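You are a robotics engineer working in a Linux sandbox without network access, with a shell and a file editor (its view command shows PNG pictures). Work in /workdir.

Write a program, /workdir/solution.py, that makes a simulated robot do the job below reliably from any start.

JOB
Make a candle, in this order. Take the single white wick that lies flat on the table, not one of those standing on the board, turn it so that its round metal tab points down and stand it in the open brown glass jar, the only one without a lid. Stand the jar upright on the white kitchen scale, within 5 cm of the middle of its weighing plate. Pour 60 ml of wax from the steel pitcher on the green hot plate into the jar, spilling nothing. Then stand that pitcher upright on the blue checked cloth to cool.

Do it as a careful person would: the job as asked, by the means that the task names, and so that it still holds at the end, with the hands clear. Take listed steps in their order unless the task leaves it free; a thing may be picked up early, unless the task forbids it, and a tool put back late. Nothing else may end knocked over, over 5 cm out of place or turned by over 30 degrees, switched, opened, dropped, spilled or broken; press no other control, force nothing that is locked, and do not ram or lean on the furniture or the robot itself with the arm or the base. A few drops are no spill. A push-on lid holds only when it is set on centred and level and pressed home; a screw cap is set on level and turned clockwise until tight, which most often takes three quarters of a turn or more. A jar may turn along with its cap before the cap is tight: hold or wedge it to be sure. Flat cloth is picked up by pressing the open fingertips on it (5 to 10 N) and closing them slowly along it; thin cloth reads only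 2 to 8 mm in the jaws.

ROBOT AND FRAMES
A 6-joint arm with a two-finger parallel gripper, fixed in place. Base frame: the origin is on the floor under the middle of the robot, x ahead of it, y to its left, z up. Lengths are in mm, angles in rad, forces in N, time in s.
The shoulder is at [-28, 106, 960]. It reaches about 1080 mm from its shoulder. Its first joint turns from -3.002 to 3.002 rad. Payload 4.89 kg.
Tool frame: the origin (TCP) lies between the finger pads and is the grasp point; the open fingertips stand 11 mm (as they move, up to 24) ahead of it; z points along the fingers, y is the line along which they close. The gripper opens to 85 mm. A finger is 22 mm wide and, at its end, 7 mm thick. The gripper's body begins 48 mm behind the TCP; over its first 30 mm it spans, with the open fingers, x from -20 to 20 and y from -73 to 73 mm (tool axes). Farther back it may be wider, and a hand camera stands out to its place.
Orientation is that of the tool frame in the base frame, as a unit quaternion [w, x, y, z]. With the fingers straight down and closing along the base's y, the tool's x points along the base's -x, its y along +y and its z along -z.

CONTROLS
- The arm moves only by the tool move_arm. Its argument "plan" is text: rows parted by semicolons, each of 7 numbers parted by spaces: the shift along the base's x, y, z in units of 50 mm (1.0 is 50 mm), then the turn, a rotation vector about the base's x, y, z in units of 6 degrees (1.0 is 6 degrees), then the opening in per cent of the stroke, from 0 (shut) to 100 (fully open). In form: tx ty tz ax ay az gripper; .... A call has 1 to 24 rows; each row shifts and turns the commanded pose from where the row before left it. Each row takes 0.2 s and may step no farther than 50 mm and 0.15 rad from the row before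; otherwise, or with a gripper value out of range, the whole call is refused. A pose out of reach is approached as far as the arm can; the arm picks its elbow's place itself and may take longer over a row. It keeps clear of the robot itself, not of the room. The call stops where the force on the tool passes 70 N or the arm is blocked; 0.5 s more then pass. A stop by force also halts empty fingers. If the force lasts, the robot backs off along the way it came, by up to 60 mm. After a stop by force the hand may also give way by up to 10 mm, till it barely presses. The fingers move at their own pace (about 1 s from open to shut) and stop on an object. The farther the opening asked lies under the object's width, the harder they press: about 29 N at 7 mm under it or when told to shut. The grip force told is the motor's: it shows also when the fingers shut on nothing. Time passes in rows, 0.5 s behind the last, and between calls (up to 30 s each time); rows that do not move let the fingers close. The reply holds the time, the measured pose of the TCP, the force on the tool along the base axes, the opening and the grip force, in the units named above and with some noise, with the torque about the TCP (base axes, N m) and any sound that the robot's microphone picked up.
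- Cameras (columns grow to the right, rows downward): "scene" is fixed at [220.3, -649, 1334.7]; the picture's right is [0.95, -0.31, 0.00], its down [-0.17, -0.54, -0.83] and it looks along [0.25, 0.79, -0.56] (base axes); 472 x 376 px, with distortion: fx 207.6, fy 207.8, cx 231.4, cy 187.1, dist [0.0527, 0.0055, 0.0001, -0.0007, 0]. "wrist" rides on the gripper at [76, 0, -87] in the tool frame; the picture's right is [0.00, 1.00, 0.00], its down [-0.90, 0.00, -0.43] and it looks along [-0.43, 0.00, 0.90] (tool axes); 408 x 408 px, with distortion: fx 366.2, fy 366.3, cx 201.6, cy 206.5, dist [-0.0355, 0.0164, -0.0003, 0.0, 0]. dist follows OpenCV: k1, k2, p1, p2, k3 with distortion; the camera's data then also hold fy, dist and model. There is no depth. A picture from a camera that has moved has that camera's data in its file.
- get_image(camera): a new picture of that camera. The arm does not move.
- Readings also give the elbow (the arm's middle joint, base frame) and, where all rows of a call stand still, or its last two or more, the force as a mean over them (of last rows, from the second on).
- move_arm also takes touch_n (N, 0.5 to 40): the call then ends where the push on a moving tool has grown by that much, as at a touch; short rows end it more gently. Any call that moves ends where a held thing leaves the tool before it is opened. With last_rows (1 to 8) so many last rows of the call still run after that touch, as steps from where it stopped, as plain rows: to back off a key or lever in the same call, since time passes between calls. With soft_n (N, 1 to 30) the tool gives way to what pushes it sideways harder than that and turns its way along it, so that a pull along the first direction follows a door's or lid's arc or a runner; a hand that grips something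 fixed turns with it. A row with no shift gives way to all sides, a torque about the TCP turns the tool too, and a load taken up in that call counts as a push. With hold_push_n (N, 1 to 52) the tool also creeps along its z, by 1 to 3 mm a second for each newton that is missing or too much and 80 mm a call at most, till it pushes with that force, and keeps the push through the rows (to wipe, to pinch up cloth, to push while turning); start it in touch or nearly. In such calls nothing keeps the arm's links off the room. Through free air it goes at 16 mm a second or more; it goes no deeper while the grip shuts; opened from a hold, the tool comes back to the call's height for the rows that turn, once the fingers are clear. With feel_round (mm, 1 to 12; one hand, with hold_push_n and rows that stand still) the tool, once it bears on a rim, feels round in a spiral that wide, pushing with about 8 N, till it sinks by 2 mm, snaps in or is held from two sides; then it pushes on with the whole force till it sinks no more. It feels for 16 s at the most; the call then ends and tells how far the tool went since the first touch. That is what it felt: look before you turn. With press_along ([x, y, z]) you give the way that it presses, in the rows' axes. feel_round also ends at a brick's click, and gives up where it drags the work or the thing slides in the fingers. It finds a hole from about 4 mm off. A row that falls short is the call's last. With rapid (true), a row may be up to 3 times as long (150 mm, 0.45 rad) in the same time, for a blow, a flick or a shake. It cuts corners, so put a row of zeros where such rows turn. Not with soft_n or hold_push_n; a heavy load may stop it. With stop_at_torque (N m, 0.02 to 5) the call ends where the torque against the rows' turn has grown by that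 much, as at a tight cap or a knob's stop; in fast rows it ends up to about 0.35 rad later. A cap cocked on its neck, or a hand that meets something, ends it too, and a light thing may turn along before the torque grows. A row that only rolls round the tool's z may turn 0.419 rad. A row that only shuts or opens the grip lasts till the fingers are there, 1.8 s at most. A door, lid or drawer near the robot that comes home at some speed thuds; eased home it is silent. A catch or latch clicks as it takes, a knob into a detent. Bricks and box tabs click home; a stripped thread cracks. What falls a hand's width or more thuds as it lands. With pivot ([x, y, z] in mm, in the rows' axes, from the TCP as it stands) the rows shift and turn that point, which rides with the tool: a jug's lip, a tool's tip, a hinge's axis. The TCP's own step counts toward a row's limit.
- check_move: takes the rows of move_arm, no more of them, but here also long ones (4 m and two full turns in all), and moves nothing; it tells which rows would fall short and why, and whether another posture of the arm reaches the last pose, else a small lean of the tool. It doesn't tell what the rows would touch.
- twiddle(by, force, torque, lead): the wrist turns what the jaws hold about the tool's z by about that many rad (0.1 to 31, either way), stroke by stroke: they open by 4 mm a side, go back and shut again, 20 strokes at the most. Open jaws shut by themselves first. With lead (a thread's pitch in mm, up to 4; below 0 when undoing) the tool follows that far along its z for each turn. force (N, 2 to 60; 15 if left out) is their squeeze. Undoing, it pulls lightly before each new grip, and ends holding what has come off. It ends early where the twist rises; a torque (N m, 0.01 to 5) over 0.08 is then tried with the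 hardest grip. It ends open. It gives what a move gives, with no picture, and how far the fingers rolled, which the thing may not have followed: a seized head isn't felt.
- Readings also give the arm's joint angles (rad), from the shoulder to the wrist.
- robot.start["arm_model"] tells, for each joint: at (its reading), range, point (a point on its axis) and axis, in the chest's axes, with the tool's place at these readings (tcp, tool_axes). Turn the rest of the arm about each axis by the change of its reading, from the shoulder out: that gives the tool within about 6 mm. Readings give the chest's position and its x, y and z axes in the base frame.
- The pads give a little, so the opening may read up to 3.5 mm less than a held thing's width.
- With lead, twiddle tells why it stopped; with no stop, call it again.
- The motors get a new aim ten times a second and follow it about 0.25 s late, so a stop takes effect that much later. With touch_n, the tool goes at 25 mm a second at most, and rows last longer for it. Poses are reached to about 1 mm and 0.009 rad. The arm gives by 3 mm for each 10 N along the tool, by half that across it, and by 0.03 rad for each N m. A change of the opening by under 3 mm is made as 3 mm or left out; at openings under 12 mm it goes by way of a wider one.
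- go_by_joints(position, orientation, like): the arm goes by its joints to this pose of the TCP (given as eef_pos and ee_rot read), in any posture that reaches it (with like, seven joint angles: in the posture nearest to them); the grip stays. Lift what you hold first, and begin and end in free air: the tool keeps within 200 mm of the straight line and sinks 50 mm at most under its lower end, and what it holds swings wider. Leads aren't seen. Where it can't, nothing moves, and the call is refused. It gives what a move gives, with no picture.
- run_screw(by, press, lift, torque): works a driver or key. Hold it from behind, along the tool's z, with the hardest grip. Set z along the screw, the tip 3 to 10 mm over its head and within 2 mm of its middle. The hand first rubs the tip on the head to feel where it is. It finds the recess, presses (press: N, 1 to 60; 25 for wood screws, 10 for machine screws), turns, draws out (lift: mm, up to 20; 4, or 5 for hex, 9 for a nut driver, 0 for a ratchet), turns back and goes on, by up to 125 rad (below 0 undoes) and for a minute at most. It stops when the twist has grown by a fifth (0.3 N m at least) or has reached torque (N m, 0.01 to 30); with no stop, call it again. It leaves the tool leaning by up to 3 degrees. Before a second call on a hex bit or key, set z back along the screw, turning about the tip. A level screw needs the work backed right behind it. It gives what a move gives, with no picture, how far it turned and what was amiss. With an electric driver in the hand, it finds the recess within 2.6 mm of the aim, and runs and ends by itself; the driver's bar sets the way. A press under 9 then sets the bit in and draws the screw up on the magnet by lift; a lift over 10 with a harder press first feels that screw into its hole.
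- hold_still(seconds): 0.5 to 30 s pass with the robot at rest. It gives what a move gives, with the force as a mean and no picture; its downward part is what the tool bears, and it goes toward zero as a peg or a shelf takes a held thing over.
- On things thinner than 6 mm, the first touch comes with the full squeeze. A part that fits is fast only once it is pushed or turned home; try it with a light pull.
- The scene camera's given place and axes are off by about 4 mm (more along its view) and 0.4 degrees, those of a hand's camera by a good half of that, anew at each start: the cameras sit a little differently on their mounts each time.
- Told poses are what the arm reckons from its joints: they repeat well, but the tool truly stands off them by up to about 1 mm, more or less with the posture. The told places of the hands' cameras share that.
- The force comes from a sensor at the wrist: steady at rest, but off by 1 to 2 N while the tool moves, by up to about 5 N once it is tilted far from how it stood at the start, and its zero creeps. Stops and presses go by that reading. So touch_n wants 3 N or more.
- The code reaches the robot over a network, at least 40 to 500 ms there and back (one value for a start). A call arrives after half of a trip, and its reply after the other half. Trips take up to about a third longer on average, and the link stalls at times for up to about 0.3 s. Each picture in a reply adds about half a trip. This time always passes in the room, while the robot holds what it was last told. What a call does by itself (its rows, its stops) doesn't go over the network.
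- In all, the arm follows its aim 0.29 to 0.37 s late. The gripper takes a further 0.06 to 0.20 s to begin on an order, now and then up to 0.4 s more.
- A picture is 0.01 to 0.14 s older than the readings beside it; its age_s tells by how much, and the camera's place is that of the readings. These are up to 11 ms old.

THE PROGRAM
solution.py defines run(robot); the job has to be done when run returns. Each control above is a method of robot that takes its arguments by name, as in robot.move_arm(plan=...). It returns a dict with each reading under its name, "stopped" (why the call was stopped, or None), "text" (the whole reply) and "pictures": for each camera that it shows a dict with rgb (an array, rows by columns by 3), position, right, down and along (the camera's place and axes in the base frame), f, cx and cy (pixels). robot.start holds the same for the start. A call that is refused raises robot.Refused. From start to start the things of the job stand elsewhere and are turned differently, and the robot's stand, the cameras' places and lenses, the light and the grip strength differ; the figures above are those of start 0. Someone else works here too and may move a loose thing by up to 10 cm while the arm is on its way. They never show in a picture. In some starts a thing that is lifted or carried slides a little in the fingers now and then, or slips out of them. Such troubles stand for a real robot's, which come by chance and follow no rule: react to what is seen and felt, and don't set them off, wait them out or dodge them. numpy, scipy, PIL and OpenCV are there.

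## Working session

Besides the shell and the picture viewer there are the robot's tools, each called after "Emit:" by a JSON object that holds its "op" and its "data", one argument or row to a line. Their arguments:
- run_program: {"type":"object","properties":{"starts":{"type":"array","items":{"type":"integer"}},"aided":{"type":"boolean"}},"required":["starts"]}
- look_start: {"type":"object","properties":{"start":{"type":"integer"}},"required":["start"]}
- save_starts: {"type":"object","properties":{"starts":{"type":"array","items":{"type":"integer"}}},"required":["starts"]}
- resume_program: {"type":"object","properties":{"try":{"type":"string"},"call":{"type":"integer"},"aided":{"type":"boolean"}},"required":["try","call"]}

Start 0 reads:
time: 0.0
eef_pos: [268.8, 347.4, 1166.6]
ee_rot: [0.001, 0.0, 1.0, 0.0]
force: [0.0, 0.0, 0.0]
wrist_torque: [0.0, 0.0, 0.0]
width: 85.1
gripper_force: 0.1
joint angles: [0.693, -0.257, 0.0, 1.731, 1.477, 1.571, 0.693]
elbow: [-27.1, -62.9, 1371.0]
chest position: [0.1, -0.0, 960.1]
chest axes: [[1.0, -0.0002, 0.0], [0.0002, 1.0, 0.0], [0.0, 0.0, 1.0]]
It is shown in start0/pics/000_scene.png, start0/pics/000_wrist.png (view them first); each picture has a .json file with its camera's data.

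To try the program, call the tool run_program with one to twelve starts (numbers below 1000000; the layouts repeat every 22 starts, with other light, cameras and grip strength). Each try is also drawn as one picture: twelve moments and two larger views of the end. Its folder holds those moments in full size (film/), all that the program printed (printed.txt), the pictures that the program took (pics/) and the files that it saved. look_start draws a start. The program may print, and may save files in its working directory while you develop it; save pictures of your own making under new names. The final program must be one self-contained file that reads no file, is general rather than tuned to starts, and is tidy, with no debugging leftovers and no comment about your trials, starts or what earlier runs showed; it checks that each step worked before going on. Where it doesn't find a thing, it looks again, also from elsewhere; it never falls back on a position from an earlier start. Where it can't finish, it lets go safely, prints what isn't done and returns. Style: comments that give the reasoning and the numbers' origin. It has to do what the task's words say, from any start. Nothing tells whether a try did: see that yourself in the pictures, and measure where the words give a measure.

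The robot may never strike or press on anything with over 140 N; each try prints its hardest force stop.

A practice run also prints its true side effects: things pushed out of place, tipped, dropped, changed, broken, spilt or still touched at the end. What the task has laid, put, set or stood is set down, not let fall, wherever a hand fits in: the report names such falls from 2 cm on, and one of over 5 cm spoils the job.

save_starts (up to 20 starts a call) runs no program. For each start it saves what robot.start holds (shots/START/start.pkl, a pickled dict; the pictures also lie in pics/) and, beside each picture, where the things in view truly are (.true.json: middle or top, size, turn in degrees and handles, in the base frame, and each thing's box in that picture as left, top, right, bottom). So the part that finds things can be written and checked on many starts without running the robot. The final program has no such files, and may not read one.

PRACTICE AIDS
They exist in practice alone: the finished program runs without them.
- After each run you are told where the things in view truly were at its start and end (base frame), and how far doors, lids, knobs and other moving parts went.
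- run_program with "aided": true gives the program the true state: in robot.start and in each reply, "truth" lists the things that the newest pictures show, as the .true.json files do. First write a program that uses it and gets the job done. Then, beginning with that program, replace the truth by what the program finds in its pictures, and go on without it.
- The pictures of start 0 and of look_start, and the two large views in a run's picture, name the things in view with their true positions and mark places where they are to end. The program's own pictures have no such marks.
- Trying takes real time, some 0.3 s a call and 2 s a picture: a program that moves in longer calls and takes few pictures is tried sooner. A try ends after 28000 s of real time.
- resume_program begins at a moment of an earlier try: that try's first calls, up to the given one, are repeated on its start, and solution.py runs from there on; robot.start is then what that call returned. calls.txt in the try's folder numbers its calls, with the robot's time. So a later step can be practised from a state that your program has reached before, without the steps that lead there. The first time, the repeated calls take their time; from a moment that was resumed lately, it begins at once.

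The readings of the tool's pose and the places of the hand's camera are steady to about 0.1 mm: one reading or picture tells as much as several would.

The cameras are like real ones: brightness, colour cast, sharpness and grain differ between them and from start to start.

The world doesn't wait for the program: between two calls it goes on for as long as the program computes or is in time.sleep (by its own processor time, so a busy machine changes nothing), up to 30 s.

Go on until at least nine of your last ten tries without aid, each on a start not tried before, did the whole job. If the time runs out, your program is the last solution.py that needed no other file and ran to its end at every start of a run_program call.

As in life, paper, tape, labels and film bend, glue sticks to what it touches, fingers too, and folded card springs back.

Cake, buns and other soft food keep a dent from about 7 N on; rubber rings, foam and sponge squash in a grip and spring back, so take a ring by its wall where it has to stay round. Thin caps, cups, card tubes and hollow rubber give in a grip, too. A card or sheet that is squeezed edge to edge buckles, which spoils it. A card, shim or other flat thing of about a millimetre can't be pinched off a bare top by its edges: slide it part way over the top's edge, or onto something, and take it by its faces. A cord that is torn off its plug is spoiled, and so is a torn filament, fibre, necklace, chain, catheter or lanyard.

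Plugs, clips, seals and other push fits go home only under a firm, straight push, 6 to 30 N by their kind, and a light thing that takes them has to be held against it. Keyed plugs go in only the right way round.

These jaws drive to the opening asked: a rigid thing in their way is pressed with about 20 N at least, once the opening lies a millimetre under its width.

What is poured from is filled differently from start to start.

```bash
cd /workdir; ls -laR . | head -50; cat start0/pics/*.json; nproc; free -g; python3 -c "import sys,cv2,numpy,scipy;print(sys.version,cv2.__version__,numpy.__version__,scipy.__version__)"; pip list 2>/dev/null
```

```text
.:
total 16
drwxr-xr-x  4 agent agent 4096 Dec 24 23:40 .
drwxr-xr-x 22 root  root  4096 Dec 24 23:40 ..
drwxr-xr-x  2 agent agent 4096 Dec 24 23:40 pics
drwxr-xr-x  3 agent agent 4096 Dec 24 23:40 start0

./pics:
total 8
drwxr-xr-x 2 agent agent 4096 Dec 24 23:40 .
drwxr-xr-x 4 agent agent 4096 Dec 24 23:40 ..

./start0:
total 12
drwxr-xr-x 3 agent agent 4096 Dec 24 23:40 .
drwxr-xr-x 4 agent agent 4096 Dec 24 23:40 ..
drwxr-xr-x 2 agent agent 4096 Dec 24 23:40 pics

./start0/pics:
total 456
drwxr-xr-x 2 agent agent   4096 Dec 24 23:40 .
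drwxr-xr-x 3 agent agent   4096 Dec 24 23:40 ..
-rw-r--r-- 1 agent agent    274 Jan  1  1970 000_scene.json
-rw-r--r-- 1 agent agent 263532 Jan  1  1970 000_scene.png
-rw-r--r-- 1 agent agent    267 Jan  1  1970 000_wrist.json
-rw-r--r-- 1 agent agent 181374 Jan  1  1970 000_wrist.png
{"position": [220.3, -649.0, 1334.7], "right": [0.9518, -0.3066, 0.0], "down": [-0.173, -0.5369, -0.8257], "along": [0.2532, 0.7859, -0.5641], "f": 207.6, "cx": 231.4, "cy": 187.1, "fy": 207.8, "dist": [0.0527, 0.0055, 0.0001, -0.0007, 0], "model": "radial", "age_s": 0.081}{"position": [192.9, 348.5, 1253.4], "right": [-0.002, 1.0, 0.0001], "down": [0.9018, 0.0018, 0.4321], "along": [0.4321, 0.001, -0.9018], "f": 366.2, "cx": 201.6, "cy": 206.5, "fy": 366.3, "dist": [-0.0355, 0.0164, -0.0003, 0.0, 0], "model": "radial", "age_s": 0.075}2
               total        used        free      shared  buff/cache   available
Mem:               3           0           3           0           0           3
Swap:              0           0           0
3.13.15 (main, Aug  5 2026, 12:25:43) [GCC 15.3.0] 4.12.0 2.3.5 1.16.1
```

View /workdir/start0/pics/000_scene.png

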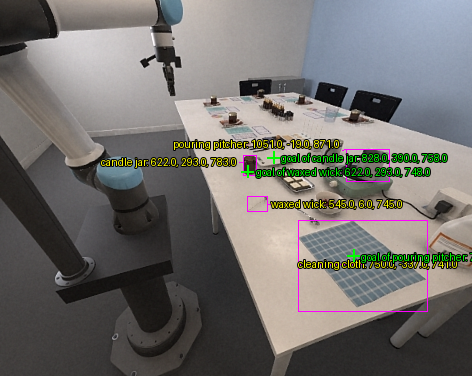

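View /workdir/start0/pics/000_wrist.png

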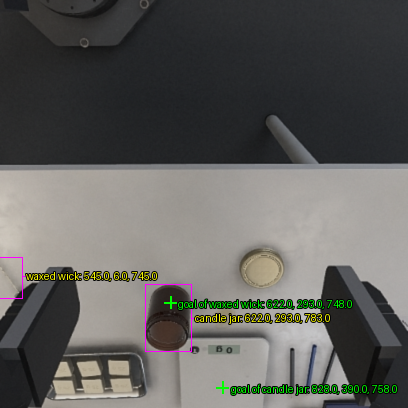

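Emit:
{"op": "save_starts", "data": {
  "starts": [0,1,2,3,4,5,6,7,8,9,10,11,12,13,14,15,16,17,18,19]
}}

```text
shots/0: start.pkl, pics/000_scene.true.json, pics/000_wrist.true.json
shots/1: start.pkl, pics/000_scene.true.json, pics/000_wrist.true.json
shots/2: start.pkl, pics/000_scene.true.json, pics/000_wrist.true.json
shots/3: start.pkl, pics/000_scene.true.json, pics/000_wrist.true.json
shots/4: start.pkl, pics/000_scene.true.json, pics/000_wrist.true.json
shots/5: start.pkl, pics/000_scene.true.json, pics/000_wrist.true.json
shots/6: start.pkl, pics/000_scene.true.json, pics/000_wrist.true.json
shots/7: start.pkl, pics/000_scene.true.json, pics/000_wrist.true.json
shots/8: start.pkl, pics/000_scene.true.json, pics/000_wrist.true.json
shots/9: start.pkl, pics/000_scene.true.json, pics/000_wrist.true.json
shots/10: start.pkl, pics/000_scene.true.json, pics/000_wrist.true.json
shots/11: start.pkl, pics/000_scene.true.json, pics/000_wrist.true.json
shots/12: start.pkl, pics/000_scene.true.json, pics/000_wrist.true.json
shots/13: start.pkl, pics/000_scene.true.json, pics/000_wrist.true.json
shots/14: start.pkl, pics/000_scene.true.json, pics/000_wrist.true.json
shots/15: start.pkl, pics/000_scene.true.json, pics/000_wrist.true.json
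shots/16: start.pkl, pics/000_scene.true.json, pics/000_wrist.true.json
shots/17: start.pkl, pics/000_scene.true.json, pics/000_wrist.true.json
shots/18: start.pkl, pics/000_scene.true.json, pics/000_wrist.true.json
shots/19: start.pkl, pics/000_scene.true.json, pics/000_wrist.true.json
```

Emit:
{"op": "look_start", "data": {
  "start": 1
}}

```text
time: 0.0
eef_pos: [556.1, -69.8, 1104.9]
ee_rot: [-0.001, -0.001, 1.0, 0.0]
force: [0.0, 0.0, 0.0]
wrist_torque: [0.0, 0.0, 0.0]
width: 85.2
gripper_force: 0.1
joint angles: [-0.41, -0.017, 0.0, 1.684, 1.667, 1.571, -0.412]
elbow: [55.7, 9.0, 1385.2]
chest position: [-0.1, -0.0, 960.0]
chest axes: [[1.0, 0.0, 0.0], [0.0, 1.0, 0.0], [0.0, 0.0, 1.0]]
pictures: runs/002_start1/pics/000_scene.png, runs/002_start1/pics/000_wrist.png
```

Emit:
{"op": "save_starts", "data": {
  "starts": [20,21,22,23,24,25,26,27,28,29,30,31,32,33,34,35,36,37,38,39]
}}

```text
shots/20: start.pkl, pics/000_scene.true.json, pics/000_wrist.true.json
shots/21: start.pkl, pics/000_scene.true.json, pics/000_wrist.true.json
shots/22: start.pkl, pics/000_scene.true.json, pics/000_wrist.true.json
shots/23: start.pkl, pics/000_scene.true.json, pics/000_wrist.true.json
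shots/24: start.pkl, pics/000_scene.true.json, pics/000_wrist.true.json
shots/25: start.pkl, pics/000_scene.true.json, pics/000_wrist.true.json
shots/26: start.pkl, pics/000_scene.true.json, pics/000_wrist.true.json
shots/27: start.pkl, pics/000_scene.true.json, pics/000_wrist.true.json
shots/28: start.pkl, pics/000_scene.true.json, pics/000_wrist.true.json
shots/29: start.pkl, pics/000_scene.true.json, pics/000_wrist.true.json
shots/30: start.pkl, pics/000_scene.true.json, pics/000_wrist.true.json
shots/31: start.pkl, pics/000_scene.true.json, pics/000_wrist.true.json
shots/32: start.pkl, pics/000_scene.true.json, pics/000_wrist.true.json
shots/33: start.pkl, pics/000_scene.true.json, pics/000_wrist.true.json
shots/34: start.pkl, pics/000_scene.true.json, pics/000_wrist.true.json
shots/35: start.pkl, pics/000_scene.true.json, pics/000_wrist.true.json
shots/36: start.pkl, pics/000_scene.true.json, pics/000_wrist.true.json
shots/37: start.pkl, pics/000_scene.true.json, pics/000_wrist.true.json
shots/38: start.pkl, pics/000_scene.true.json, pics/000_wrist.true.json
shots/39: start.pkl, pics/000_scene.true.json, pics/000_wrist.true.json
```

```bash
cd /workdir; cat shots/0/pics/*.true.json; echo; python3 -c "
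import pickle,pprint
s=pickle.load(open('shots/0/start.pkl','rb'))
for k,v in s.items():
    if k=='pictures':
        for c,p in v.items():
            print(c,{a:(b.shape if a=='rgb' else b) for a,b in p.items()})
    else: print(k,repr(v))
"
```

```text
{"time_s": 0.0, "things": [{"name": "waxed wick", "centre": [545.0, 6.0, 745.0], "size": [19.0, 19.0, 120.0], "yaw": -90.0, "tilt": 94, "foot_top_z": [730.0, 760.0], "box": [247, 196, 267, 211]}, {"name": "candle jar", "centre": [622.0, 293.0, 783.0], "size": [72.0, 72.0, 86.0], "yaw": -77.0, "tilt": 0, "foot_top_z": [740.0, 825.0], "box": [243, 155, 256, 175]}, {"name": "kitchen scale pan", "top": [828.0, 390.0, 758.0], "size": [146.0, 140.0], "yaw": -90.0}, {"name": "pouring pitcher", "centre": [1051.0, -19.0, 871.0], "size": [140.0, 92.0, 115.0], "yaw": -17.0, "tilt": 0, "foot_top_z": [814.0, 929.0], "box": [346, 149, 389, 181]}, {"name": "cleaning cloth", "centre": [750.0, -337.0, 741.0], "corners": [[884.0, -460.0, 741.0], [873.0, -201.0, 742.0], [615.0, -215.0, 741.0], [629.0, -471.0, 741.0]], "top_z": 745.0, "own_corners": [[615.0, -215.0, 741.0], [629.0, -471.0, 741.0], [884.0, -460.0, 741.0], [873.0, -201.0, 742.0]], "lies_open": 1.0, "box": [298, 220, 427, 311]}]}{"time_s": 0.0, "things": [{"name": "waxed wick", "centre": [545.0, 6.0, 745.0], "size": [19.0, 19.0, 120.0], "yaw": -90.0, "tilt": 94, "foot_top_z": [730.0, 760.0], "box": [-7, 257, 22, 298]}, {"name": "candle jar", "centre": [622.0, 293.0, 783.0], "size": [72.0, 72.0, 86.0], "yaw": -77.0, "tilt": 0, "foot_top_z": [740.0, 825.0], "box": [145, 284, 191, 351]}, {"name": "kitchen scale pan", "top": [828.0, 390.0, 758.0], "size": [146.0, 140.0], "yaw": -90.0}, {"name": "pouring pitcher", "centre": [1051.0, -19.0, 871.0], "size": [140.0, 92.0, 115.0], "yaw":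 -17.0, "tilt": 0, "foot_top_z": [814.0, 929.0]}, {"name": "cleaning cloth", "centre": [750.0, -337.0, 741.0], "corners": [[884.0, -460.0, 741.0], [873.0, -201.0, 742.0], [615.0, -215.0, 741.0], [629.0, -471.0, 741.0]], "top_z": 745.0, "own_corners": [[615.0, -215.0, 741.0], [629.0, -471.0, 741.0], [884.0, -460.0, 741.0], [873.0, -201.0, 742.0]], "lies_open": 1.0}]}
stopped None
text 'time: 0.0\neef_pos: [268.8, 347.4, 1166.6]\nee_rot: [0.001, 0.0, 1.0, 0.0]\nforce: [0.0, 0.0, 0.0]\nwrist_torque: [0.0, 0.0, 0.0]\nwidth: 85.1\ngripper_force: 0.1\njoint angles: [0.693, -0.257, 0.0, 1.731, 1.477, 1.571, 0.693]\nelbow: [-27.1, -62.9, 1371.0]\nchest position: [0.1, -0.0, 960.1]\nchest axes: [[1.0, -0.0002, 0.0], [0.0002, 1.0, 0.0], [0.0, 0.0, 1.0]]'
time 0.0
eef_pos [268.8, 347.4, 1166.6]
ee_rot [0.001, 0.0, 1.0, 0.0]
force [0.0, 0.0, 0.0]
wrist_torque [0.0, 0.0, 0.0]
width 85.1
gripper_force 0.1
joint angles [0.693, -0.257, 0.0, 1.731, 1.477, 1.571, 0.693]
elbow [-27.1, -62.9, 1371.0]
chest position [0.1, -0.0, 960.1]
chest axes [[1.0, -0.0002, 0.0], [0.0002, 1.0, 0.0], [0.0, 0.0, 1.0]]
scene {'position': array([ 220.3, -649. , 1334.7]), 'right': array([ 0.9518, -0.3066,  0.    ]), 'down': array([-0.173 , -0.5369, -0.8257]), 'along': array([ 0.2532,  0.7859, -0.5641]), 'f': 207.6, 'cx': 231.4, 'cy': 187.1, 'fy': 207.8, 'dist': array([ 0.0527,  0.0055,  0.0001, -0.0007,  0.    ]), 'model': 'radial', 'age_s': 0.081, 'rgb': (376, 472, 3)}
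wrist {'position': array([ 192.9,  348.5, 1253.4]), 'right': array([-2.e-03,  1.e+00,  1.e-04]), 'down': array([0.9018, 0.0018, 0.4321]), 'along': array([ 0.4321,  0.001 , -0.9018]), 'f': 366.2, 'cx': 201.6, 'cy': 206.5, 'fy': 366.3, 'dist': array([-0.0355,  0.0164, -0.0003,  0.    ,  0.    ]), 'model': 'radial', 'age_s': 0.075, 'rgb': (408, 408, 3)}
arm_model {'at': [0.69359, -0.25639, 0.0, 1.73206, 1.47655, 1.57167, 0.69255], 'range': [[-2.96706, 2.96706], [-1.65806, 1.95477], [0.0, 0.0], [0.03491, 2.86234], [-1.15192, 4.76475], [-2.96706, 2.96706], [-3.05433, 3.05433]], 'point': [[60.0, 0.0, 0.0], [-28.2, 106.1, 0.0], [-28.2, 106.1, 0.0], [-27.3, -63.5, 411.1], [272.7, 186.0, 448.3], [191.6, 283.6, 448.3], [268.6, 347.5, 348.4]], 'axis': [[0.0, 0.0, 1.0], [-0.6393, 0.769, 0.0], [0.0, 0.0, 0.0], [-0.6393, 0.769, 0.0], [0.6393, -0.769, 0.0], [-0.769, -0.6393, -0.0008], [0.0011, -0.0001, -1.0]], 'slides': [False, False, False, False, False, False, False], 'tcp': [268.7, 347.5, 206.4], 'tool_axes': [[-1.0, -0.0009, -0.0011], [-0.0009, 1.0, -0.0001], [0.0011, -0.0001, -1.0]]}
```

View /workdir/runs/002_start1/pics/000_scene.png

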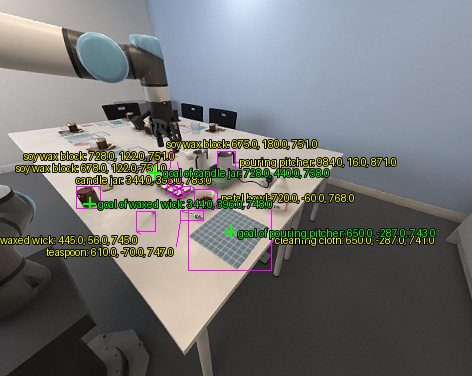

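```bash
cd /workdir; cat > tab.py <<'E'
import json,pickle,numpy as np
for s in range(40):
    d=pickle.load(open(f'shots/{s}/start.pkl','rb'))
    T={}
    for c in('scene','wrist'):
        for t in json.load(open(f'shots/{s}/pics/000_{c}.true.json'))['things']:
            T[t['name']]=t
    def g(n):
        t=T.get(n)
        if not t: return 'none'
        c=t.get('centre',t.get('top'))
        return '%5d %5d %4d y%5s'%(*c,t.get('yaw'))
    print(s,'| W',g('waxed wick'),'| J',g('candle jar'),'| S',g('kitchen scale pan'),'| P',g('pouring pitcher'),'| C',g('cleaning cloth'))
print()
for s in range(40):
    d=pickle.load(open(f'shots/{s}/start.pkl','rb'))
    print(s,d['eef_pos'],d['chest position'],d['arm_model']['point'][0],d['scene']['position'],d['scene']['f'],d['scene']['rgb'].shape,d['wrist']['f'],d['wrist']['rgb'].shape, np.round(d['wrist']['position']-d['eef_pos'],1), d['wrist']['along'])
E
python3 tab.py
python3 -c "
from PIL import Image
for k in range(2):
  W=Image.new('RGB',(472*4,376*3))
  for i in range(11):
    W.paste(Image.open(f'shots/{k*11+i}/pics/000_scene.png'),(472*(i%4),376*(i//4)))
  W.save(f'pics/scenes{k}.png')
"
```

```text
0 | W   545     6  745 y-90.0 | J   622   293  783 y-77.0 | S   828   390  758 y-90.0 | P  1051   -19  871 y-17.0 | C   750  -337  741 y None
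1 | W   445    56  745 y-90.0 | J   344   396  783 y-168.0 | S   728   440  758 y-90.0 | P   984    16  871 y-179.0 | C   650  -287  741 y None
2 | W   495     6  745 y-90.0 | J   616    84  783 y-176.0 | S   778   390  758 y-90.0 | P  1021   -15  871 y-135.0 | C   700  -337  741 y None
3 | W   495    56  745 y-90.0 | J   610   124  783 y 93.0 | S   778   440  758 y-90.0 | P  1040    39  871 y 36.0 | C   700  -287  741 y None
4 | W   545   106  745 y-90.0 | J   583   405  783 y 79.0 | S   828   490  758 y-90.0 | P  1059    86  871 y 82.0 | C   750  -237  741 y None
5 | W   445     6  745 y-90.0 | J   365   284  783 y152.0 | S   728   390  758 y-90.0 | P   990   -14  871 y 16.0 | C   650  -337  741 y None
6 | W   545     6  745 y-90.0 | J   454   241  783 y135.0 | S   828   390  758 y-90.0 | P  1051   -18  871 y161.0 | C   750  -337  741 y None
7 | W none | J   382   376  783 y-137.0 | S   778   440  758 y-90.0 | P  1029    25  871 y-14.0 | C   700  -287  741 y None
8 | W   545    56  745 y-90.0 | J   544   235  783 y 34.0 | S   828   440  758 y-90.0 | P  1048    58  871 y-122.0 | C   750  -287  741 y None
9 | W   495     6  745 y-90.0 | J   492   358  783 y 78.0 | S   778   390  758 y-90.0 | P  1001   -12  871 y 71.0 | C   700  -337  741 y None
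10 | W   545    56  745 y-90.0 | J   609   393  783 y 88.0 | S   828   440  758 y-90.0 | P  1050    70  871 y144.0 | C   750  -287  741 y None
11 | W   495   106  745 y-90.0 | J   434   240  783 y116.0 | S   778   490  758 y-90.0 | P  1040    90  871 y-139.0 | C   700  -237  741 y None
12 | W   495    56  745 y-90.0 | J   526   174  783 y 62.0 | S   778   440  758 y-90.0 | P  1027    87  871 y148.0 | C   700  -287  741 y None
13 | W   495     6  745 y-90.0 | J   536   268  783 y  5.0 | S   778   390  758 y-90.0 | P  1032    28  871 y-158.0 | C   700  -337  741 y None
14 | W   445   106  745 y-90.0 | J   432   342  783 y-27.0 | S   728   490  758 y-90.0 | P   992   122  871 y 61.0 | C   650  -237  741 y None
15 | W   495   106  745 y-90.0 | J   425   309  783 y-26.0 | S   778   490  758 y-90.0 | P  1028    81  871 y157.0 | C   700  -237  741 y None
16 | W   495   106  745 y-90.0 | J   589   246  783 y-115.0 | S   778   490  758 y-90.0 | P  1035   126  871 y120.0 | C   700  -237  741 y None
17 | W none | J   532   231  783 y151.0 | S   778   490  758 y-90.0 | P  1021   127  871 y126.0 | C   700  -237  741 y None
18 | W   495    56  745 y-90.0 | J   594   397  783 y105.0 | S   778   440  758 y-90.0 | P  1024    86  871 y-20.0 | C   700  -287  741 y None
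19 | W   495    56  745 y-90.0 | J   585   254  783 y-86.0 | S   778   440  758 y-90.0 | P  1005    61  871 y-32.0 | C   700  -287  741 y None
20 | W   495   106  745 y-90.0 | J   563   262  783 y-126.0 | S   778   490  758 y-90.0 | P  1030    85  871 y 28.0 | C   700  -237  741 y None
21 | W   445    56  745 y-90.0 | J   407   275  783 y-56.0 | S   728   440  758 y-90.0 | P   988    27  871 y175.0 | C   650  -287  741 y None
22 | W   545     6  745 y-90.0 | J   622   293  783 y-77.0 | S   828   390  758 y-90.0 | P  1051   -19  871 y-17.0 | C   750  -337  741 y None
23 | W   445    56  745 y-90.0 | J   344   396  783 y-168.0 | S   728   440  758 y-90.0 | P   984    16  871 y-179.0 | C   650  -287  741 y None
24 | W   495     6  745 y-90.0 | J   616    84  783 y-176.0 | S   778   390  758 y-90.0 | P  1021   -15  871 y-135.0 | C   700  -337  741 y None
25 | W   495    56  745 y-90.0 | J   610   124  783 y 93.0 | S   778   440  758 y-90.0 | P  1040    39  871 y 36.0 | C   700  -287  741 y None
26 | W   545   106  745 y-90.0 | J   583   405  783 y 79.0 | S   828   490  758 y-90.0 | P  1059    86  871 y 82.0 | C   750  -237  741 y None
27 | W   445     6  745 y-90.0 | J   365   284  783 y152.0 | S   728   390  758 y-90.0 | P   990   -14  871 y 16.0 | C   650  -337  741 y None
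28 | W   545     6  745 y-90.0 | J   454   241  783 y135.0 | S   828   390  758 y-90.0 | P  1051   -19  871 y161.0 | C   750  -337  741 y None
29 | W   495    56  745 y-90.0 | J   382   376  783 y-137.0 | S   778   440  758 y-90.0 | P  1029    25  871 y-14.0 | C   700  -287  741 y None
30 | W   545    56  745 y-90.0 | J   544   235  783 y 34.0 | S   828   440  758 y-90.0 | P  1048    58  871 y-122.0 | C   750  -287  741 y None
31 | W   495     6  745 y-90.0 | J   492   358  783 y 78.0 | S   778   390  758 y-90.0 | P  1001   -12  871 y 71.0 | C   700  -337  741 y None
32 | W   545    56  745 y-90.0 | J   609   393  783 y 88.0 | S   828   440  758 y-90.0 | P  1050    70  871 y144.0 | C   750  -287  741 y None
33 | W   495   106  745 y-90.0 | J   434   240  783 y116.0 | S   778   490  758 y-90.0 | P  1040    90  871 y-139.0 | C   700  -237  741 y None
34 | W   495    56  745 y-90.0 | J   526   174  783 y 62.0 | S   778   440  758 y-90.0 | P  1027    87  871 y148.0 | C   700  -287  741 y None
35 | W   495     6  745 y-90.0 | J   536   268  783 y  5.0 | S   778   390  758 y-90.0 | P  1032    28  871 y-158.0 | C   700  -337  741 y None
36 | W   445   106  745 y-90.0 | J   432   342  783 y-27.0 | S   728   490  758 y-90.0 | P   992   122  871 y 61.0 | C   650  -237  741 y None
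37 | W   495   106  745 y-90.0 | J   425   309  783 y-26.0 | S   778   490  758 y-90.0 | P  1028    81  871 y157.0 | C   700  -237  741 y None
38 | W   495   106  745 y-90.0 | J   589   246  783 y-115.0 | S   778   490  758 y-90.0 | P  1036   125  871 y120.0 | C   700  -237  741 y None
39 | W none | J   532   231  783 y151.0 | S   778   490  758 y-90.0 | P  1021   127  871 y126.0 | C   700  -237  741 y None
Traceback (most recent call last):
  File "/workdir/tab.py", line 17, in <module>
    print(s,d['eef_pos'],d['chest position'],d['arm_model']['point'][0],d['scene']['position'],d['scene']['f'],d['scene']['rgb'].shape,d['wrist']['f'],d['wrist']['rgb'].shape, np.round(d['wrist']['position']-d['eef_pos'],1), d['wrist']['along'])
                                                                        ~^^^^^^^^^
KeyError: 'scene'
```

View /workdir/pics/scenes0.png

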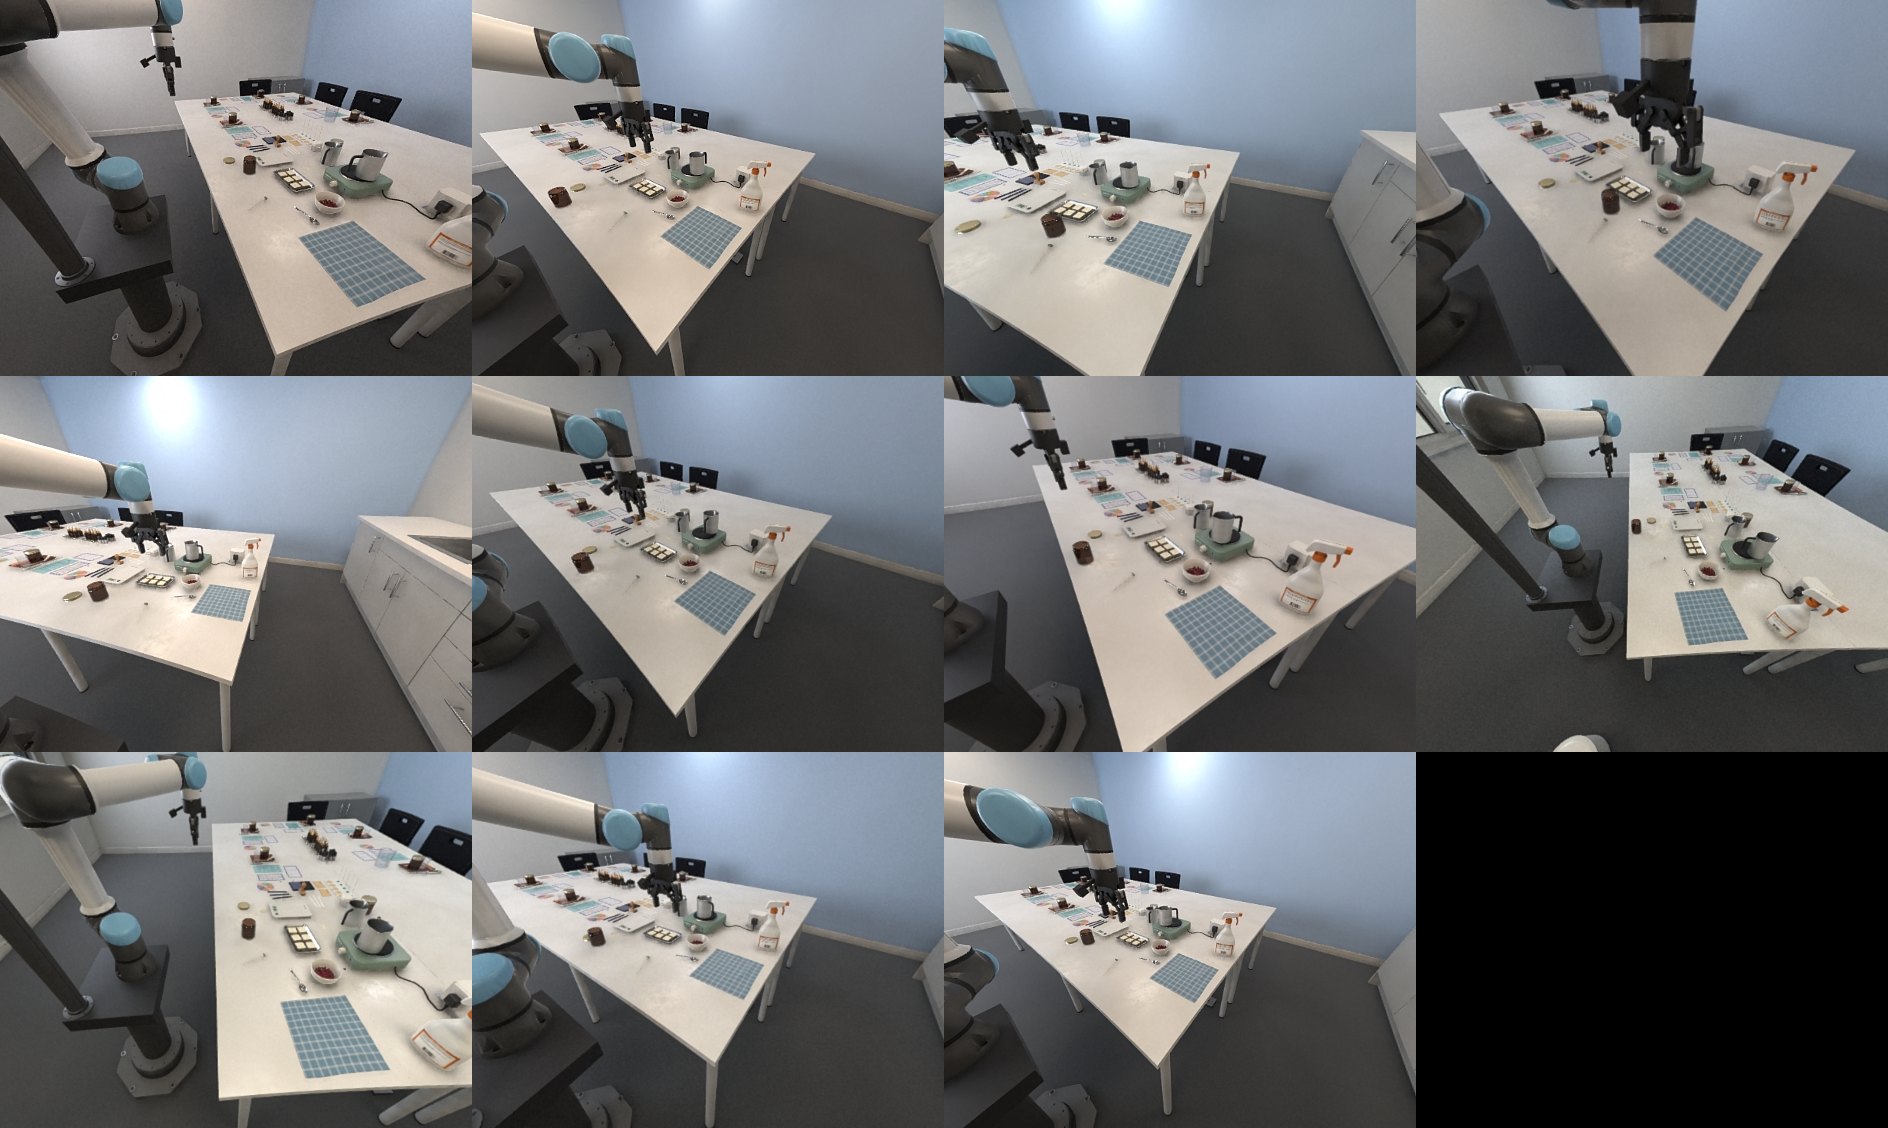

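```bash
cd /workdir; cat > tab2.py <<'E'
import json,pickle,numpy as np
for s in range(0,26):
    d=pickle.load(open(f'shots/{s}/start.pkl','rb'));P=d['pictures']
    print(s,d['eef_pos'],d['chest position'][2],d['arm_model']['point'][0],P['scene']['position'],P['scene']['f'],P['wrist']['f'], np.round(P['wrist']['position']-d['eef_pos'],1), P['wrist']['along'],d['joint angles'])
names=set()
for s in range(40):
    for c in('scene','wrist'):
        for t in json.load(open(f'shots/{s}/pics/000_{c}.true.json'))['things']:
            if t['name'] not in names: print(s,t); names.add(t['name'])
print(list(d.keys()))
E
python3 tab2.py
python3 -c "
from PIL import Image
for k in range(2):
  W=Image.new('RGB',(408*4,408*3))
  for i in range(12):
    W.paste(Image.open(f'shots/{k*12+i}/pics/000_wrist.png'),(408*(i%4),408*(i//4)))
  W.save(f'pics/wrists{k}.png')
"
```

```text
0 [268.8, 347.4, 1166.6] 960.1 [60.0, 0.0, 0.0] [ 220.3 -649.  1334.7] 207.6 366.2 [-75.9   1.1  86.8] [ 0.4321  0.001  -0.9018] [0.693, -0.257, 0.0, 1.731, 1.477, 1.571, 0.693]
1 [556.1, -69.8, 1104.9] 960.0 [60.0, 0.0, 0.0] [ 220.8 -649.4 1334.7] 180.2 366.2 [-76.3  -0.7  87. ] [ 0.428  -0.0011 -0.9038] [-0.41, -0.017, 0.0, 1.684, 1.667, 1.571, -0.412]
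2 [546.2, -14.2, 1101.1] 960.0 [60.0, 0.0, 0.0] [ 221.  -649.6 1334.8] 195.1 366.2 [-74.8   1.3  87.1] [ 0.4305 -0.0011 -0.9026] [-0.309, -0.052, 0.0, 1.73, 1.677, 1.571, -0.307]
3 [503.6, -246.3, 1159.5] 960.0 [60.0, 0.0, 0.0] [ 220.7 -499.2 1334.7] 220.7 366.2 [-75.7  -1.   87.2] [ 4.310e-01 -2.000e-04 -9.024e-01] [-0.775, -0.005, 0.0, 1.534, 1.527, 1.571, -0.775]
4 [560.1, -16.9, 1071.4] 960.0 [60.0, 0.0, 0.0] [  51.1 -499.7 1334.9] 173.0 366.2 [-75.   -0.8  86.9] [ 4.324e-01  1.000e-04 -9.017e-01] [-0.305, -0.007, 0.0, 1.761, 1.754, 1.571, -0.304]
5 [560.3, 15.2, 1059.1] 959.9 [60.0, 0.0, 0.0] [ 220.7 -649.4 1334.6] 177.7 366.2 [-77.    0.7  86.8] [ 0.4308 -0.001  -0.9025] [-0.241, -0.002, 0.0, 1.789, 1.785, 1.571, -0.239]
6 [454.4, 204.8, 1096.2] 959.8 [60.0, 0.0, 0.0] [ 400.5 -649.2 1334.6] 213.1 366.2 [-74.7  -0.6  86.9] [ 0.4322  0.0019 -0.9018] [0.173, -0.157, 0.0, 1.834, 1.679, 1.571, 0.173]
7 [247.8, 457.6, 1107.9] 960.0 [60.0, 0.0, 0.0] [ 400.1 -649.2 1494.5] 170.0 366.2 [-75.8  -1.   87.1] [ 4.302e-01  3.000e-04 -9.027e-01] [0.908, -0.033, 0.0, 1.693, 1.66, 1.571, 0.908]
8 [316.2, 407.0, 1161.7] 960.1 [60.0, 0.0, 0.0] [ 400.  -649.1 1494.6] 228.2 366.2 [-74.5   0.   86.7] [ 4.303e-01 -8.000e-04 -9.027e-01] [0.726, -0.07, 0.0, 1.59, 1.52, 1.571, 0.726]
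9 [527.4, -150.5, 1064.0] 959.9 [60.0, 0.0, 0.0] [  50.9 -649.4 1334.8] 198.0 366.2 [-75.1   1.1  87. ] [ 4.275e-01 -4.000e-04 -9.040e-01] [-0.588, -0.026, 0.0, 1.799, 1.773, 1.573, -0.588]
10 [507.0, -147.5, 1107.3] 960.1 [60.0, 0.0, 0.0] [ 220.8 -649.4 1334.7] 166.9 366.2 [-76.9  -0.3  87.4] [ 0.4291  0.     -0.9033] [-0.607, -0.093, 0.0, 1.749, 1.656, 1.571, -0.607]
11 [471.0, 314.1, 1132.6] 959.9 [60.0, 0.0, 0.0] [ 220.8 -649.2 1494.8] 217.2 366.2 [-74.4   1.   86.7] [ 0.4304 -0.0012 -0.9026] [0.391, 0.019, 0.0, 1.578, 1.597, 1.571, 0.391]
12 [620.9, 119.7, 1090.7] 960.1 [60.0, 0.0, 0.0] [ 400.1 -649.  1334.6] 186.0 366.2 [-75.4  -0.6  86.7] [ 0.4308 -0.     -0.9024] [-0.024, 0.161, 0.0, 1.529, 1.691, 1.571, -0.026]
13 [498.4, -257.3, 1148.6] 960.1 [60.0, 0.0, 0.0] [ 220.8 -649.2 1334.9] 171.3 366.2 [-76.3   0.5  87.1] [ 0.4296 -0.0013 -0.9029] [-0.796, -0.003, 0.0, 1.559, 1.555, 1.573, -0.799]
14 [432.9, 355.8, 1142.0] 960.0 [60.0, 0.0, 0.0] [ 400.4 -499.2 1334.6] 188.5 366.2 [-74.6  -0.2  86.9] [ 4.290e-01  6.000e-04 -9.033e-01] [0.499, 0.014, 0.0, 1.559, 1.573, 1.571, 0.499]
15 [295.7, 332.9, 1138.1] 960.0 [60.0, 0.0, 0.0] [ 400.5 -649.1 1334.7] 226.5 366.2 [-75.3   1.2  87.1] [ 0.4297  0.0012 -0.9029] [0.62, -0.253, 0.0, 1.801, 1.548, 1.571, 0.62]
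16 [618.3, 83.9, 1148.3] 959.9 [60.0, 0.0, 0.0] [  50.7 -649.1 1334.8] 216.9 366.2 [-76.7  -0.6  87.1] [ 4.297e-01 -2.000e-04 -9.030e-01] [-0.091, 0.133, 0.0, 1.414, 1.546, 1.571, -0.091]
17 [507.8, -237.3, 1164.9] 960.0 [60.0, 0.0, 0.0] [  51.  -649.4 1334.9] 174.1 366.2 [-77.   -0.1  87.1] [ 4.306e-01 -7.000e-04 -9.025e-01] [-0.754, -0.007, 0.0, 1.52, 1.515, 1.571, -0.756]
18 [637.9, -3.7, 1081.0] 960.1 [60.0, 0.0, 0.0] [  50.8 -649.4 1334.7] 216.0 366.2 [-74.8   0.1  86.9] [ 4.318e-01 -4.000e-04 -9.020e-01] [-0.241, 0.176, 0.0, 1.538, 1.712, 1.571, -0.241]
19 [625.4, 54.9, 1101.4] 959.9 [60.0, 0.0, 0.0] [ 220.7 -649.2 1334.8] 225.8 366.2 [-75.   -0.7  86.9] [ 4.295e-01  8.000e-04 -9.031e-01] [-0.141, 0.147, 0.0, 1.52, 1.665, 1.571, -0.141]
20 [530.6, 181.3, 1112.5] 960.0 [60.0, 0.0, 0.0] [ 220.6 -499.1 1334.7] 228.5 366.2 [-75.9  -1.   87.1] [ 0.4308  0.0026 -0.9024] [0.098, -0.012, 0.0, 1.66, 1.649, 1.569, 0.098]
21 [598.8, -204.6, 1058.4] 959.9 [60.0, 0.0, 0.0] [ 400.4  499.4 1494.4] 215.4 366.2 [-77.   -0.4  87.1] [ 0.4296 -0.0016 -0.903 ] [-0.597, 0.18, 0.0, 1.59, 1.77, 1.571, -0.597]
22 [465.3, -273.1, 1132.6] 959.9 [60.0, 0.0, 0.0] [  50.6 -499.2 1334.7] 183.9 366.2 [-75.1  -0.9  87. ] [ 4.306e-01 -9.000e-04 -9.025e-01] [-0.871, -0.051, 0.0, 1.648, 1.595, 1.571, -0.871]
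23 [457.6, -179.6, 1124.0] 960.0 [60.0, 0.0, 0.0] [ 220.4 -649.1 1334.6] 227.5 366.2 [-76.8  -0.3  87. ] [ 0.4301 -0.     -0.9028] [-0.737, -0.182, 0.0, 1.782, 1.6, 1.571, -0.735]
24 [439.4, 213.8, 1120.3] 960.0 [60.0, 0.0, 0.0] [  50.8 -649.2 1334.9] 228.1 366.2 [-75.7   0.9  86.9] [ 0.4322 -0.001  -0.9018] [0.201, -0.183, 0.0, 1.794, 1.613, 1.571, 0.201]
25 [537.1, 44.3, 1139.1] 960.1 [60.0, 0.0, 0.0] [ 220.6 -649.3 1494.6] 240.2 366.2 [-75.5  -1.   87. ] [ 0.4301  0.001  -0.9028] [-0.19, -0.075, 0.0, 1.651, 1.576, 1.571, -0.19]
0 {'name': 'waxed wick', 'centre': [545.0, 6.0, 745.0], 'size': [19.0, 19.0, 120.0], 'yaw': -90.0, 'tilt': 94, 'foot_top_z': [730.0, 760.0], 'box': [247, 196, 267, 211]}
0 {'name': 'candle jar', 'centre': [622.0, 293.0, 783.0], 'size': [72.0, 72.0, 86.0], 'yaw': -77.0, 'tilt': 0, 'foot_top_z': [740.0, 825.0], 'box': [243, 155, 256, 175]}
0 {'name': 'kitchen scale pan', 'top': [828.0, 390.0, 758.0], 'size': [146.0, 140.0], 'yaw': -90.0}
0 {'name': 'pouring pitcher', 'centre': [1051.0, -19.0, 871.0], 'size': [140.0, 92.0, 115.0], 'yaw': -17.0, 'tilt': 0, 'foot_top_z': [814.0, 929.0], 'box': [346, 149, 389, 181]}
0 {'name': 'cleaning cloth', 'centre': [750.0, -337.0, 741.0], 'corners': [[884.0, -460.0, 741.0], [873.0, -201.0, 742.0], [615.0, -215.0, 741.0], [629.0, -471.0, 741.0]], 'top_z': 745.0, 'own_corners': [[615.0, -215.0, 741.0], [629.0, -471.0, 741.0], [884.0, -460.0, 741.0], [873.0, -201.0, 742.0]], 'lies_open': 1.0, 'box': [298, 220, 427, 311]}
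1 {'name': 'teaspoon', 'centre': [610.0, -70.0, 747.0], 'size': [140.0, 29.0, 14.0], 'yaw': -80.0, 'tilt': 0, 'foot_top_z': [740.0, 754.0], 'handles': [[607.0, -51.0, 747.0]], 'box': [180, 210, 203, 220]}
1 {'name': 'petal bowl', 'centre': [720.0, -60.0, 768.0], 'size': [116.0, 113.0, 56.0], 'yaw': -90.0, 'tilt': 0, 'foot_top_z': [740.0, 796.0], 'box': [194, 189, 217, 208]}
1 {'name': 'soy wax block', 'centre': [678.0, 122.0, 751.0], 'size': [40.0, 40.0, 17.0], 'yaw': -84.0, 'tilt': 0, 'foot_top_z': [742.0, 759.0], 'box': [173, 189, 183, 197]}
2 {'name': 'wax tray', 'centre': [750.0, 130.0, 749.0], 'size': [213.0, 128.0, 19.0], 'yaw': -87.0, 'tilt': 0, 'foot_top_z': [740.0, 759.0], 'box': [103, 200, 155, 223]}
5 {'name': 'heat dial', 'centre': [844.0, 10.0, 771.0], 'handles': [[842.0, 10.0, 771.0]], 'moves': 'turns', 'axis': [1.0, 0.0, 0.0], 'pivot': [854.0, 10.0, 771.0], 'now': 0.0, 'shut_open': [0.0, 150.0], 'box': [215, 167, 221, 173]}
6 {'name': 'jar lid', 'centre': [550.0, 450.0, 747.0], 'size': [74.0, 74.0, 14.0], 'yaw': -90.0, 'tilt': 0, 'foot_top_z': [740.0, 754.0], 'box': [144, 154, 158, 163]}
11 {'name': 'kitchen scale tare button', 'centre': [674.0, 435.0, 759.0], 'handles': [[674.0, 435.0, 761.0]], 'moves': 'slides', 'axis': [0.0, 0.0, -1.0], 'now': -0.0, 'shut_open': [0.0, 2.0]}
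21 {'name': 'spray bottle', 'centre': [930.0, -370.0, 875.0], 'size': [111.0, 58.0, 270.0], 'yaw': 110.0, 'tilt': 0, 'foot_top_z': [740.0, 1010.0], 'box': [223, 66, 235, 127]}
['stopped', 'text', 'time', 'eef_pos', 'ee_rot', 'force', 'wrist_torque', 'width', 'gripper_force', 'joint angles', 'elbow', 'chest position', 'chest axes', 'pictures', 'arm_model']
```

View /workdir/pics/wrists0.png

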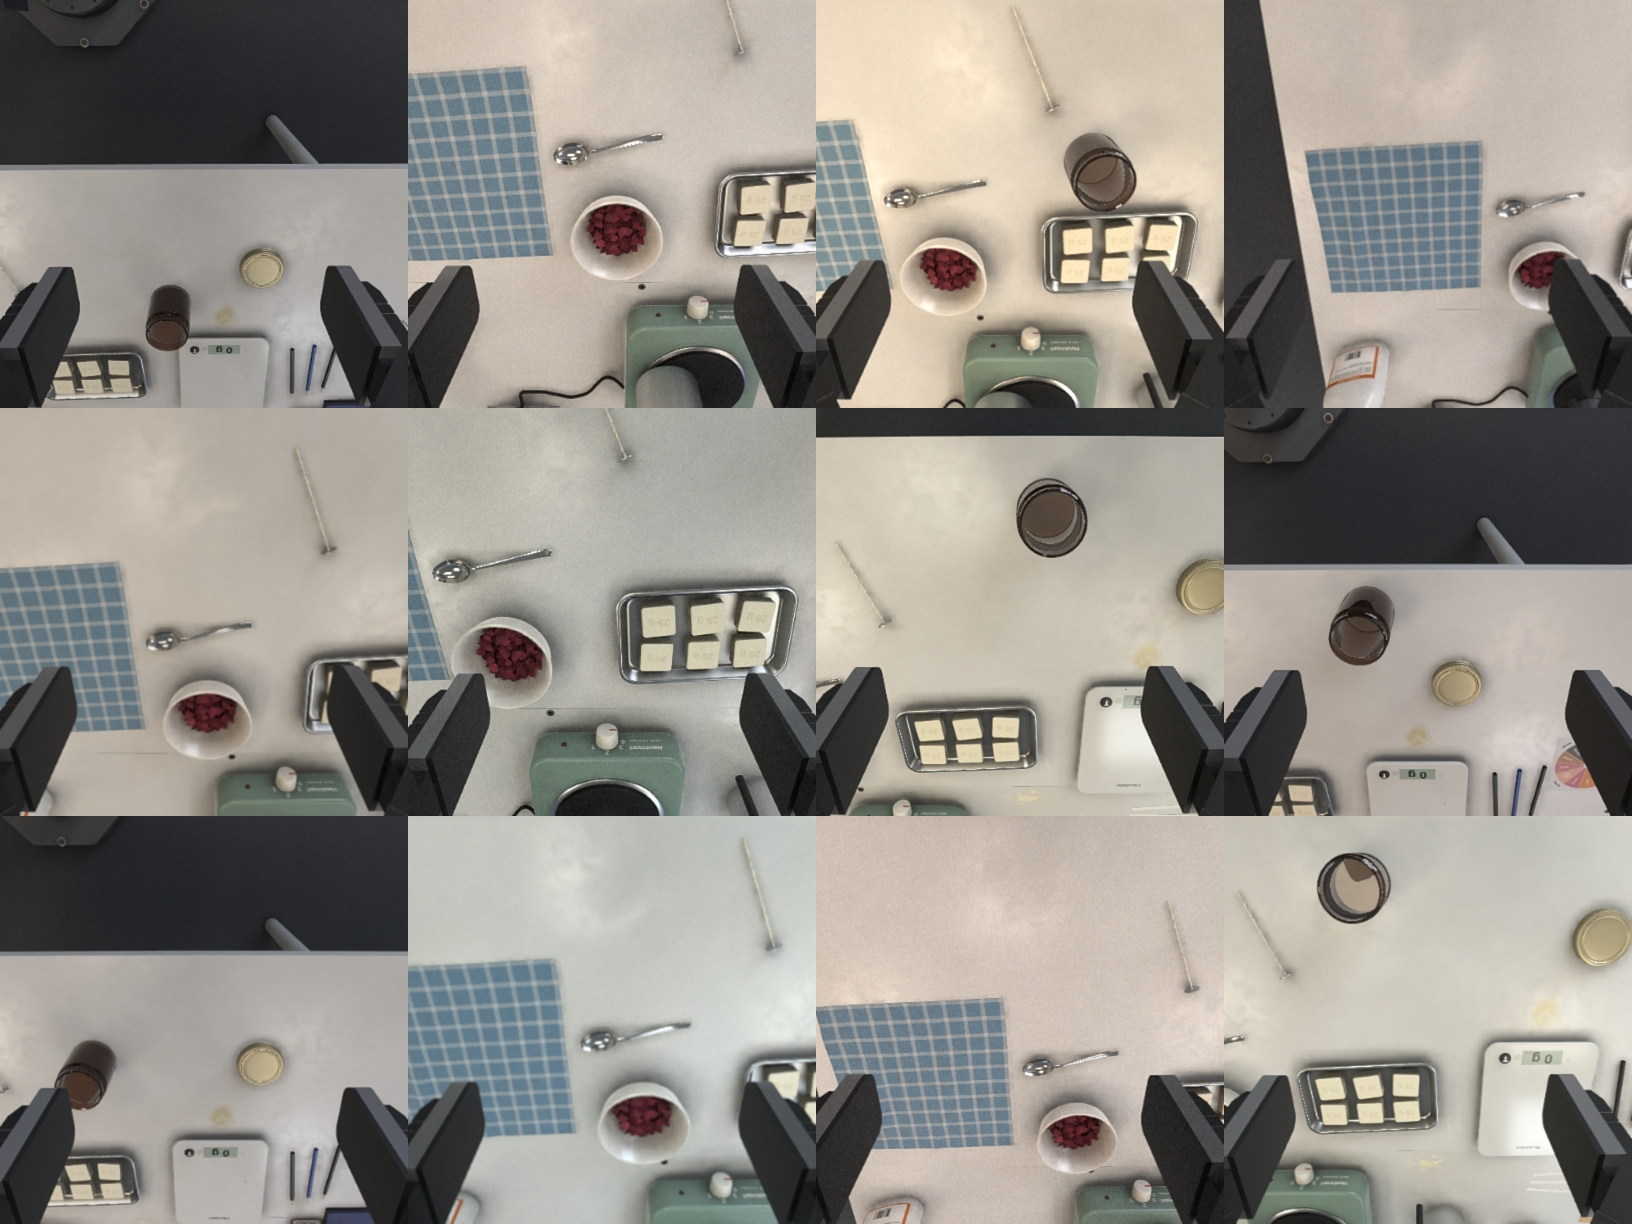

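```bash
mkdir -p /workdir/dev; cd /workdir; cat > dev/base.py <<'E'
import numpy as np, cv2, pickle
from scipy.spatial.transform import Rotation as Rot
def quat2R(q): return Rot.from_quat([q[1],q[2],q[3],q[0]]).as_matrix()
def R2quat(R):
    q=Rot.from_matrix(R).as_quat(); return [float(q[3]),float(q[0]),float(q[1]),float(q[2])]
def rv(v): return Rot.from_rotvec(v).as_matrix()
DOWN=np.diag([-1.,1,-1])
def tool(yaw=0,pitch=0,roll=0):
    # pitch>0: fingers lean forward (away from the robot)
    return rv([0,0,np.radians(yaw)])@rv([0,-np.radians(pitch),0])@DOWN@rv([0,0,np.radians(roll)])
class Arm:
    def __init__(s,robot):
        s.r=robot; s.last=robot.start; s.g=100
    def pose(s): return np.array(s.last['eef_pos']),quat2R(s.last['ee_rot'])
    def rows(s,p0,R0,p,R,step=45,astep=0.14):
        d=np.array(p)-p0; w=Rot.from_matrix(R@R0.T).as_rotvec()
        n=max(1,int(np.ceil(max(np.linalg.norm(d)/step,np.linalg.norm(w)/astep))))
        return [list(d/n/50)+list(np.degrees(w/n)/6)+[s.g] for i in range(n)]
    def go(s,p,R=None,g=None,step=45,astep=0.14,**k):
        p0,R0=s.pose()
        if R is None:R=R0
        if g is not None:s.g=g
        rows=s.rows(p0,R0,p,R,step,astep)
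        for i in range(0,len(rows),24):
            s.last=s.r.move_arm(plan='; '.join(' '.join('%.4f'%x for x in r) for r in rows[i:i+24]),**k)
            if s.last['stopped']: print('STOP',s.last['stopped']); break
        print('go',np.round(p),'->',s.last['eef_pos'],s.last['joint angles'],s.last['force'],s.last['width'],list(s.last['pictures']))
        return s.last
    def look(s,target,dist,R):
        al=R@np.array([-.43,0,.903]); cam=np.array(target)-al*dist
        s.go(cam-R@np.array([76,0,-87.]),R)
        return s.r.get_image(camera='wrist')
def truth(r,n):
    for t in r['truth']:
        if t['name']==n: return t
E
cat dev/base.py > solution.py; cat >> solution.py <<'E'
def run(robot):
    a=Arm(robot)
    print(robot.start['truth'])
    P=np.array(truth(robot.start,'pouring pitcher')['centre'])
    J=np.array(truth(robot.start,'candle jar')['centre'])
    W=np.array(truth(robot.start,'waxed wick')['centre'])
    S=np.array(truth(robot.start,'kitchen scale pan')['top'])
    r=a.look([650,100,740],620,tool(0,-15)); print(r['text'])
    print(a.last['text'])
    a.look(W,200,tool(0,-25))
    a.look(W,200,tool(0,0))
    a.go(a.pose()[0]+[0,0,150])
    a.look(J,260,tool(0,-25))
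    a.look(J,260,tool(0,10))
    a.go(a.pose()[0]+[0,0,100])
    a.look(S+[-40,0,0],260,tool(0,0))
    a.go(a.pose()[0]+[0,0,100])
    a.look(P,420,tool(0,10))
    a.look(P,300,tool(0,10))
    a.look(P,300,tool(0,45))
    a.look(P,300,tool(35,35))
    a.look(P,300,tool(-35,35))
    a.look(P,300,tool(0,0))
E
```

```text
(no output)
```

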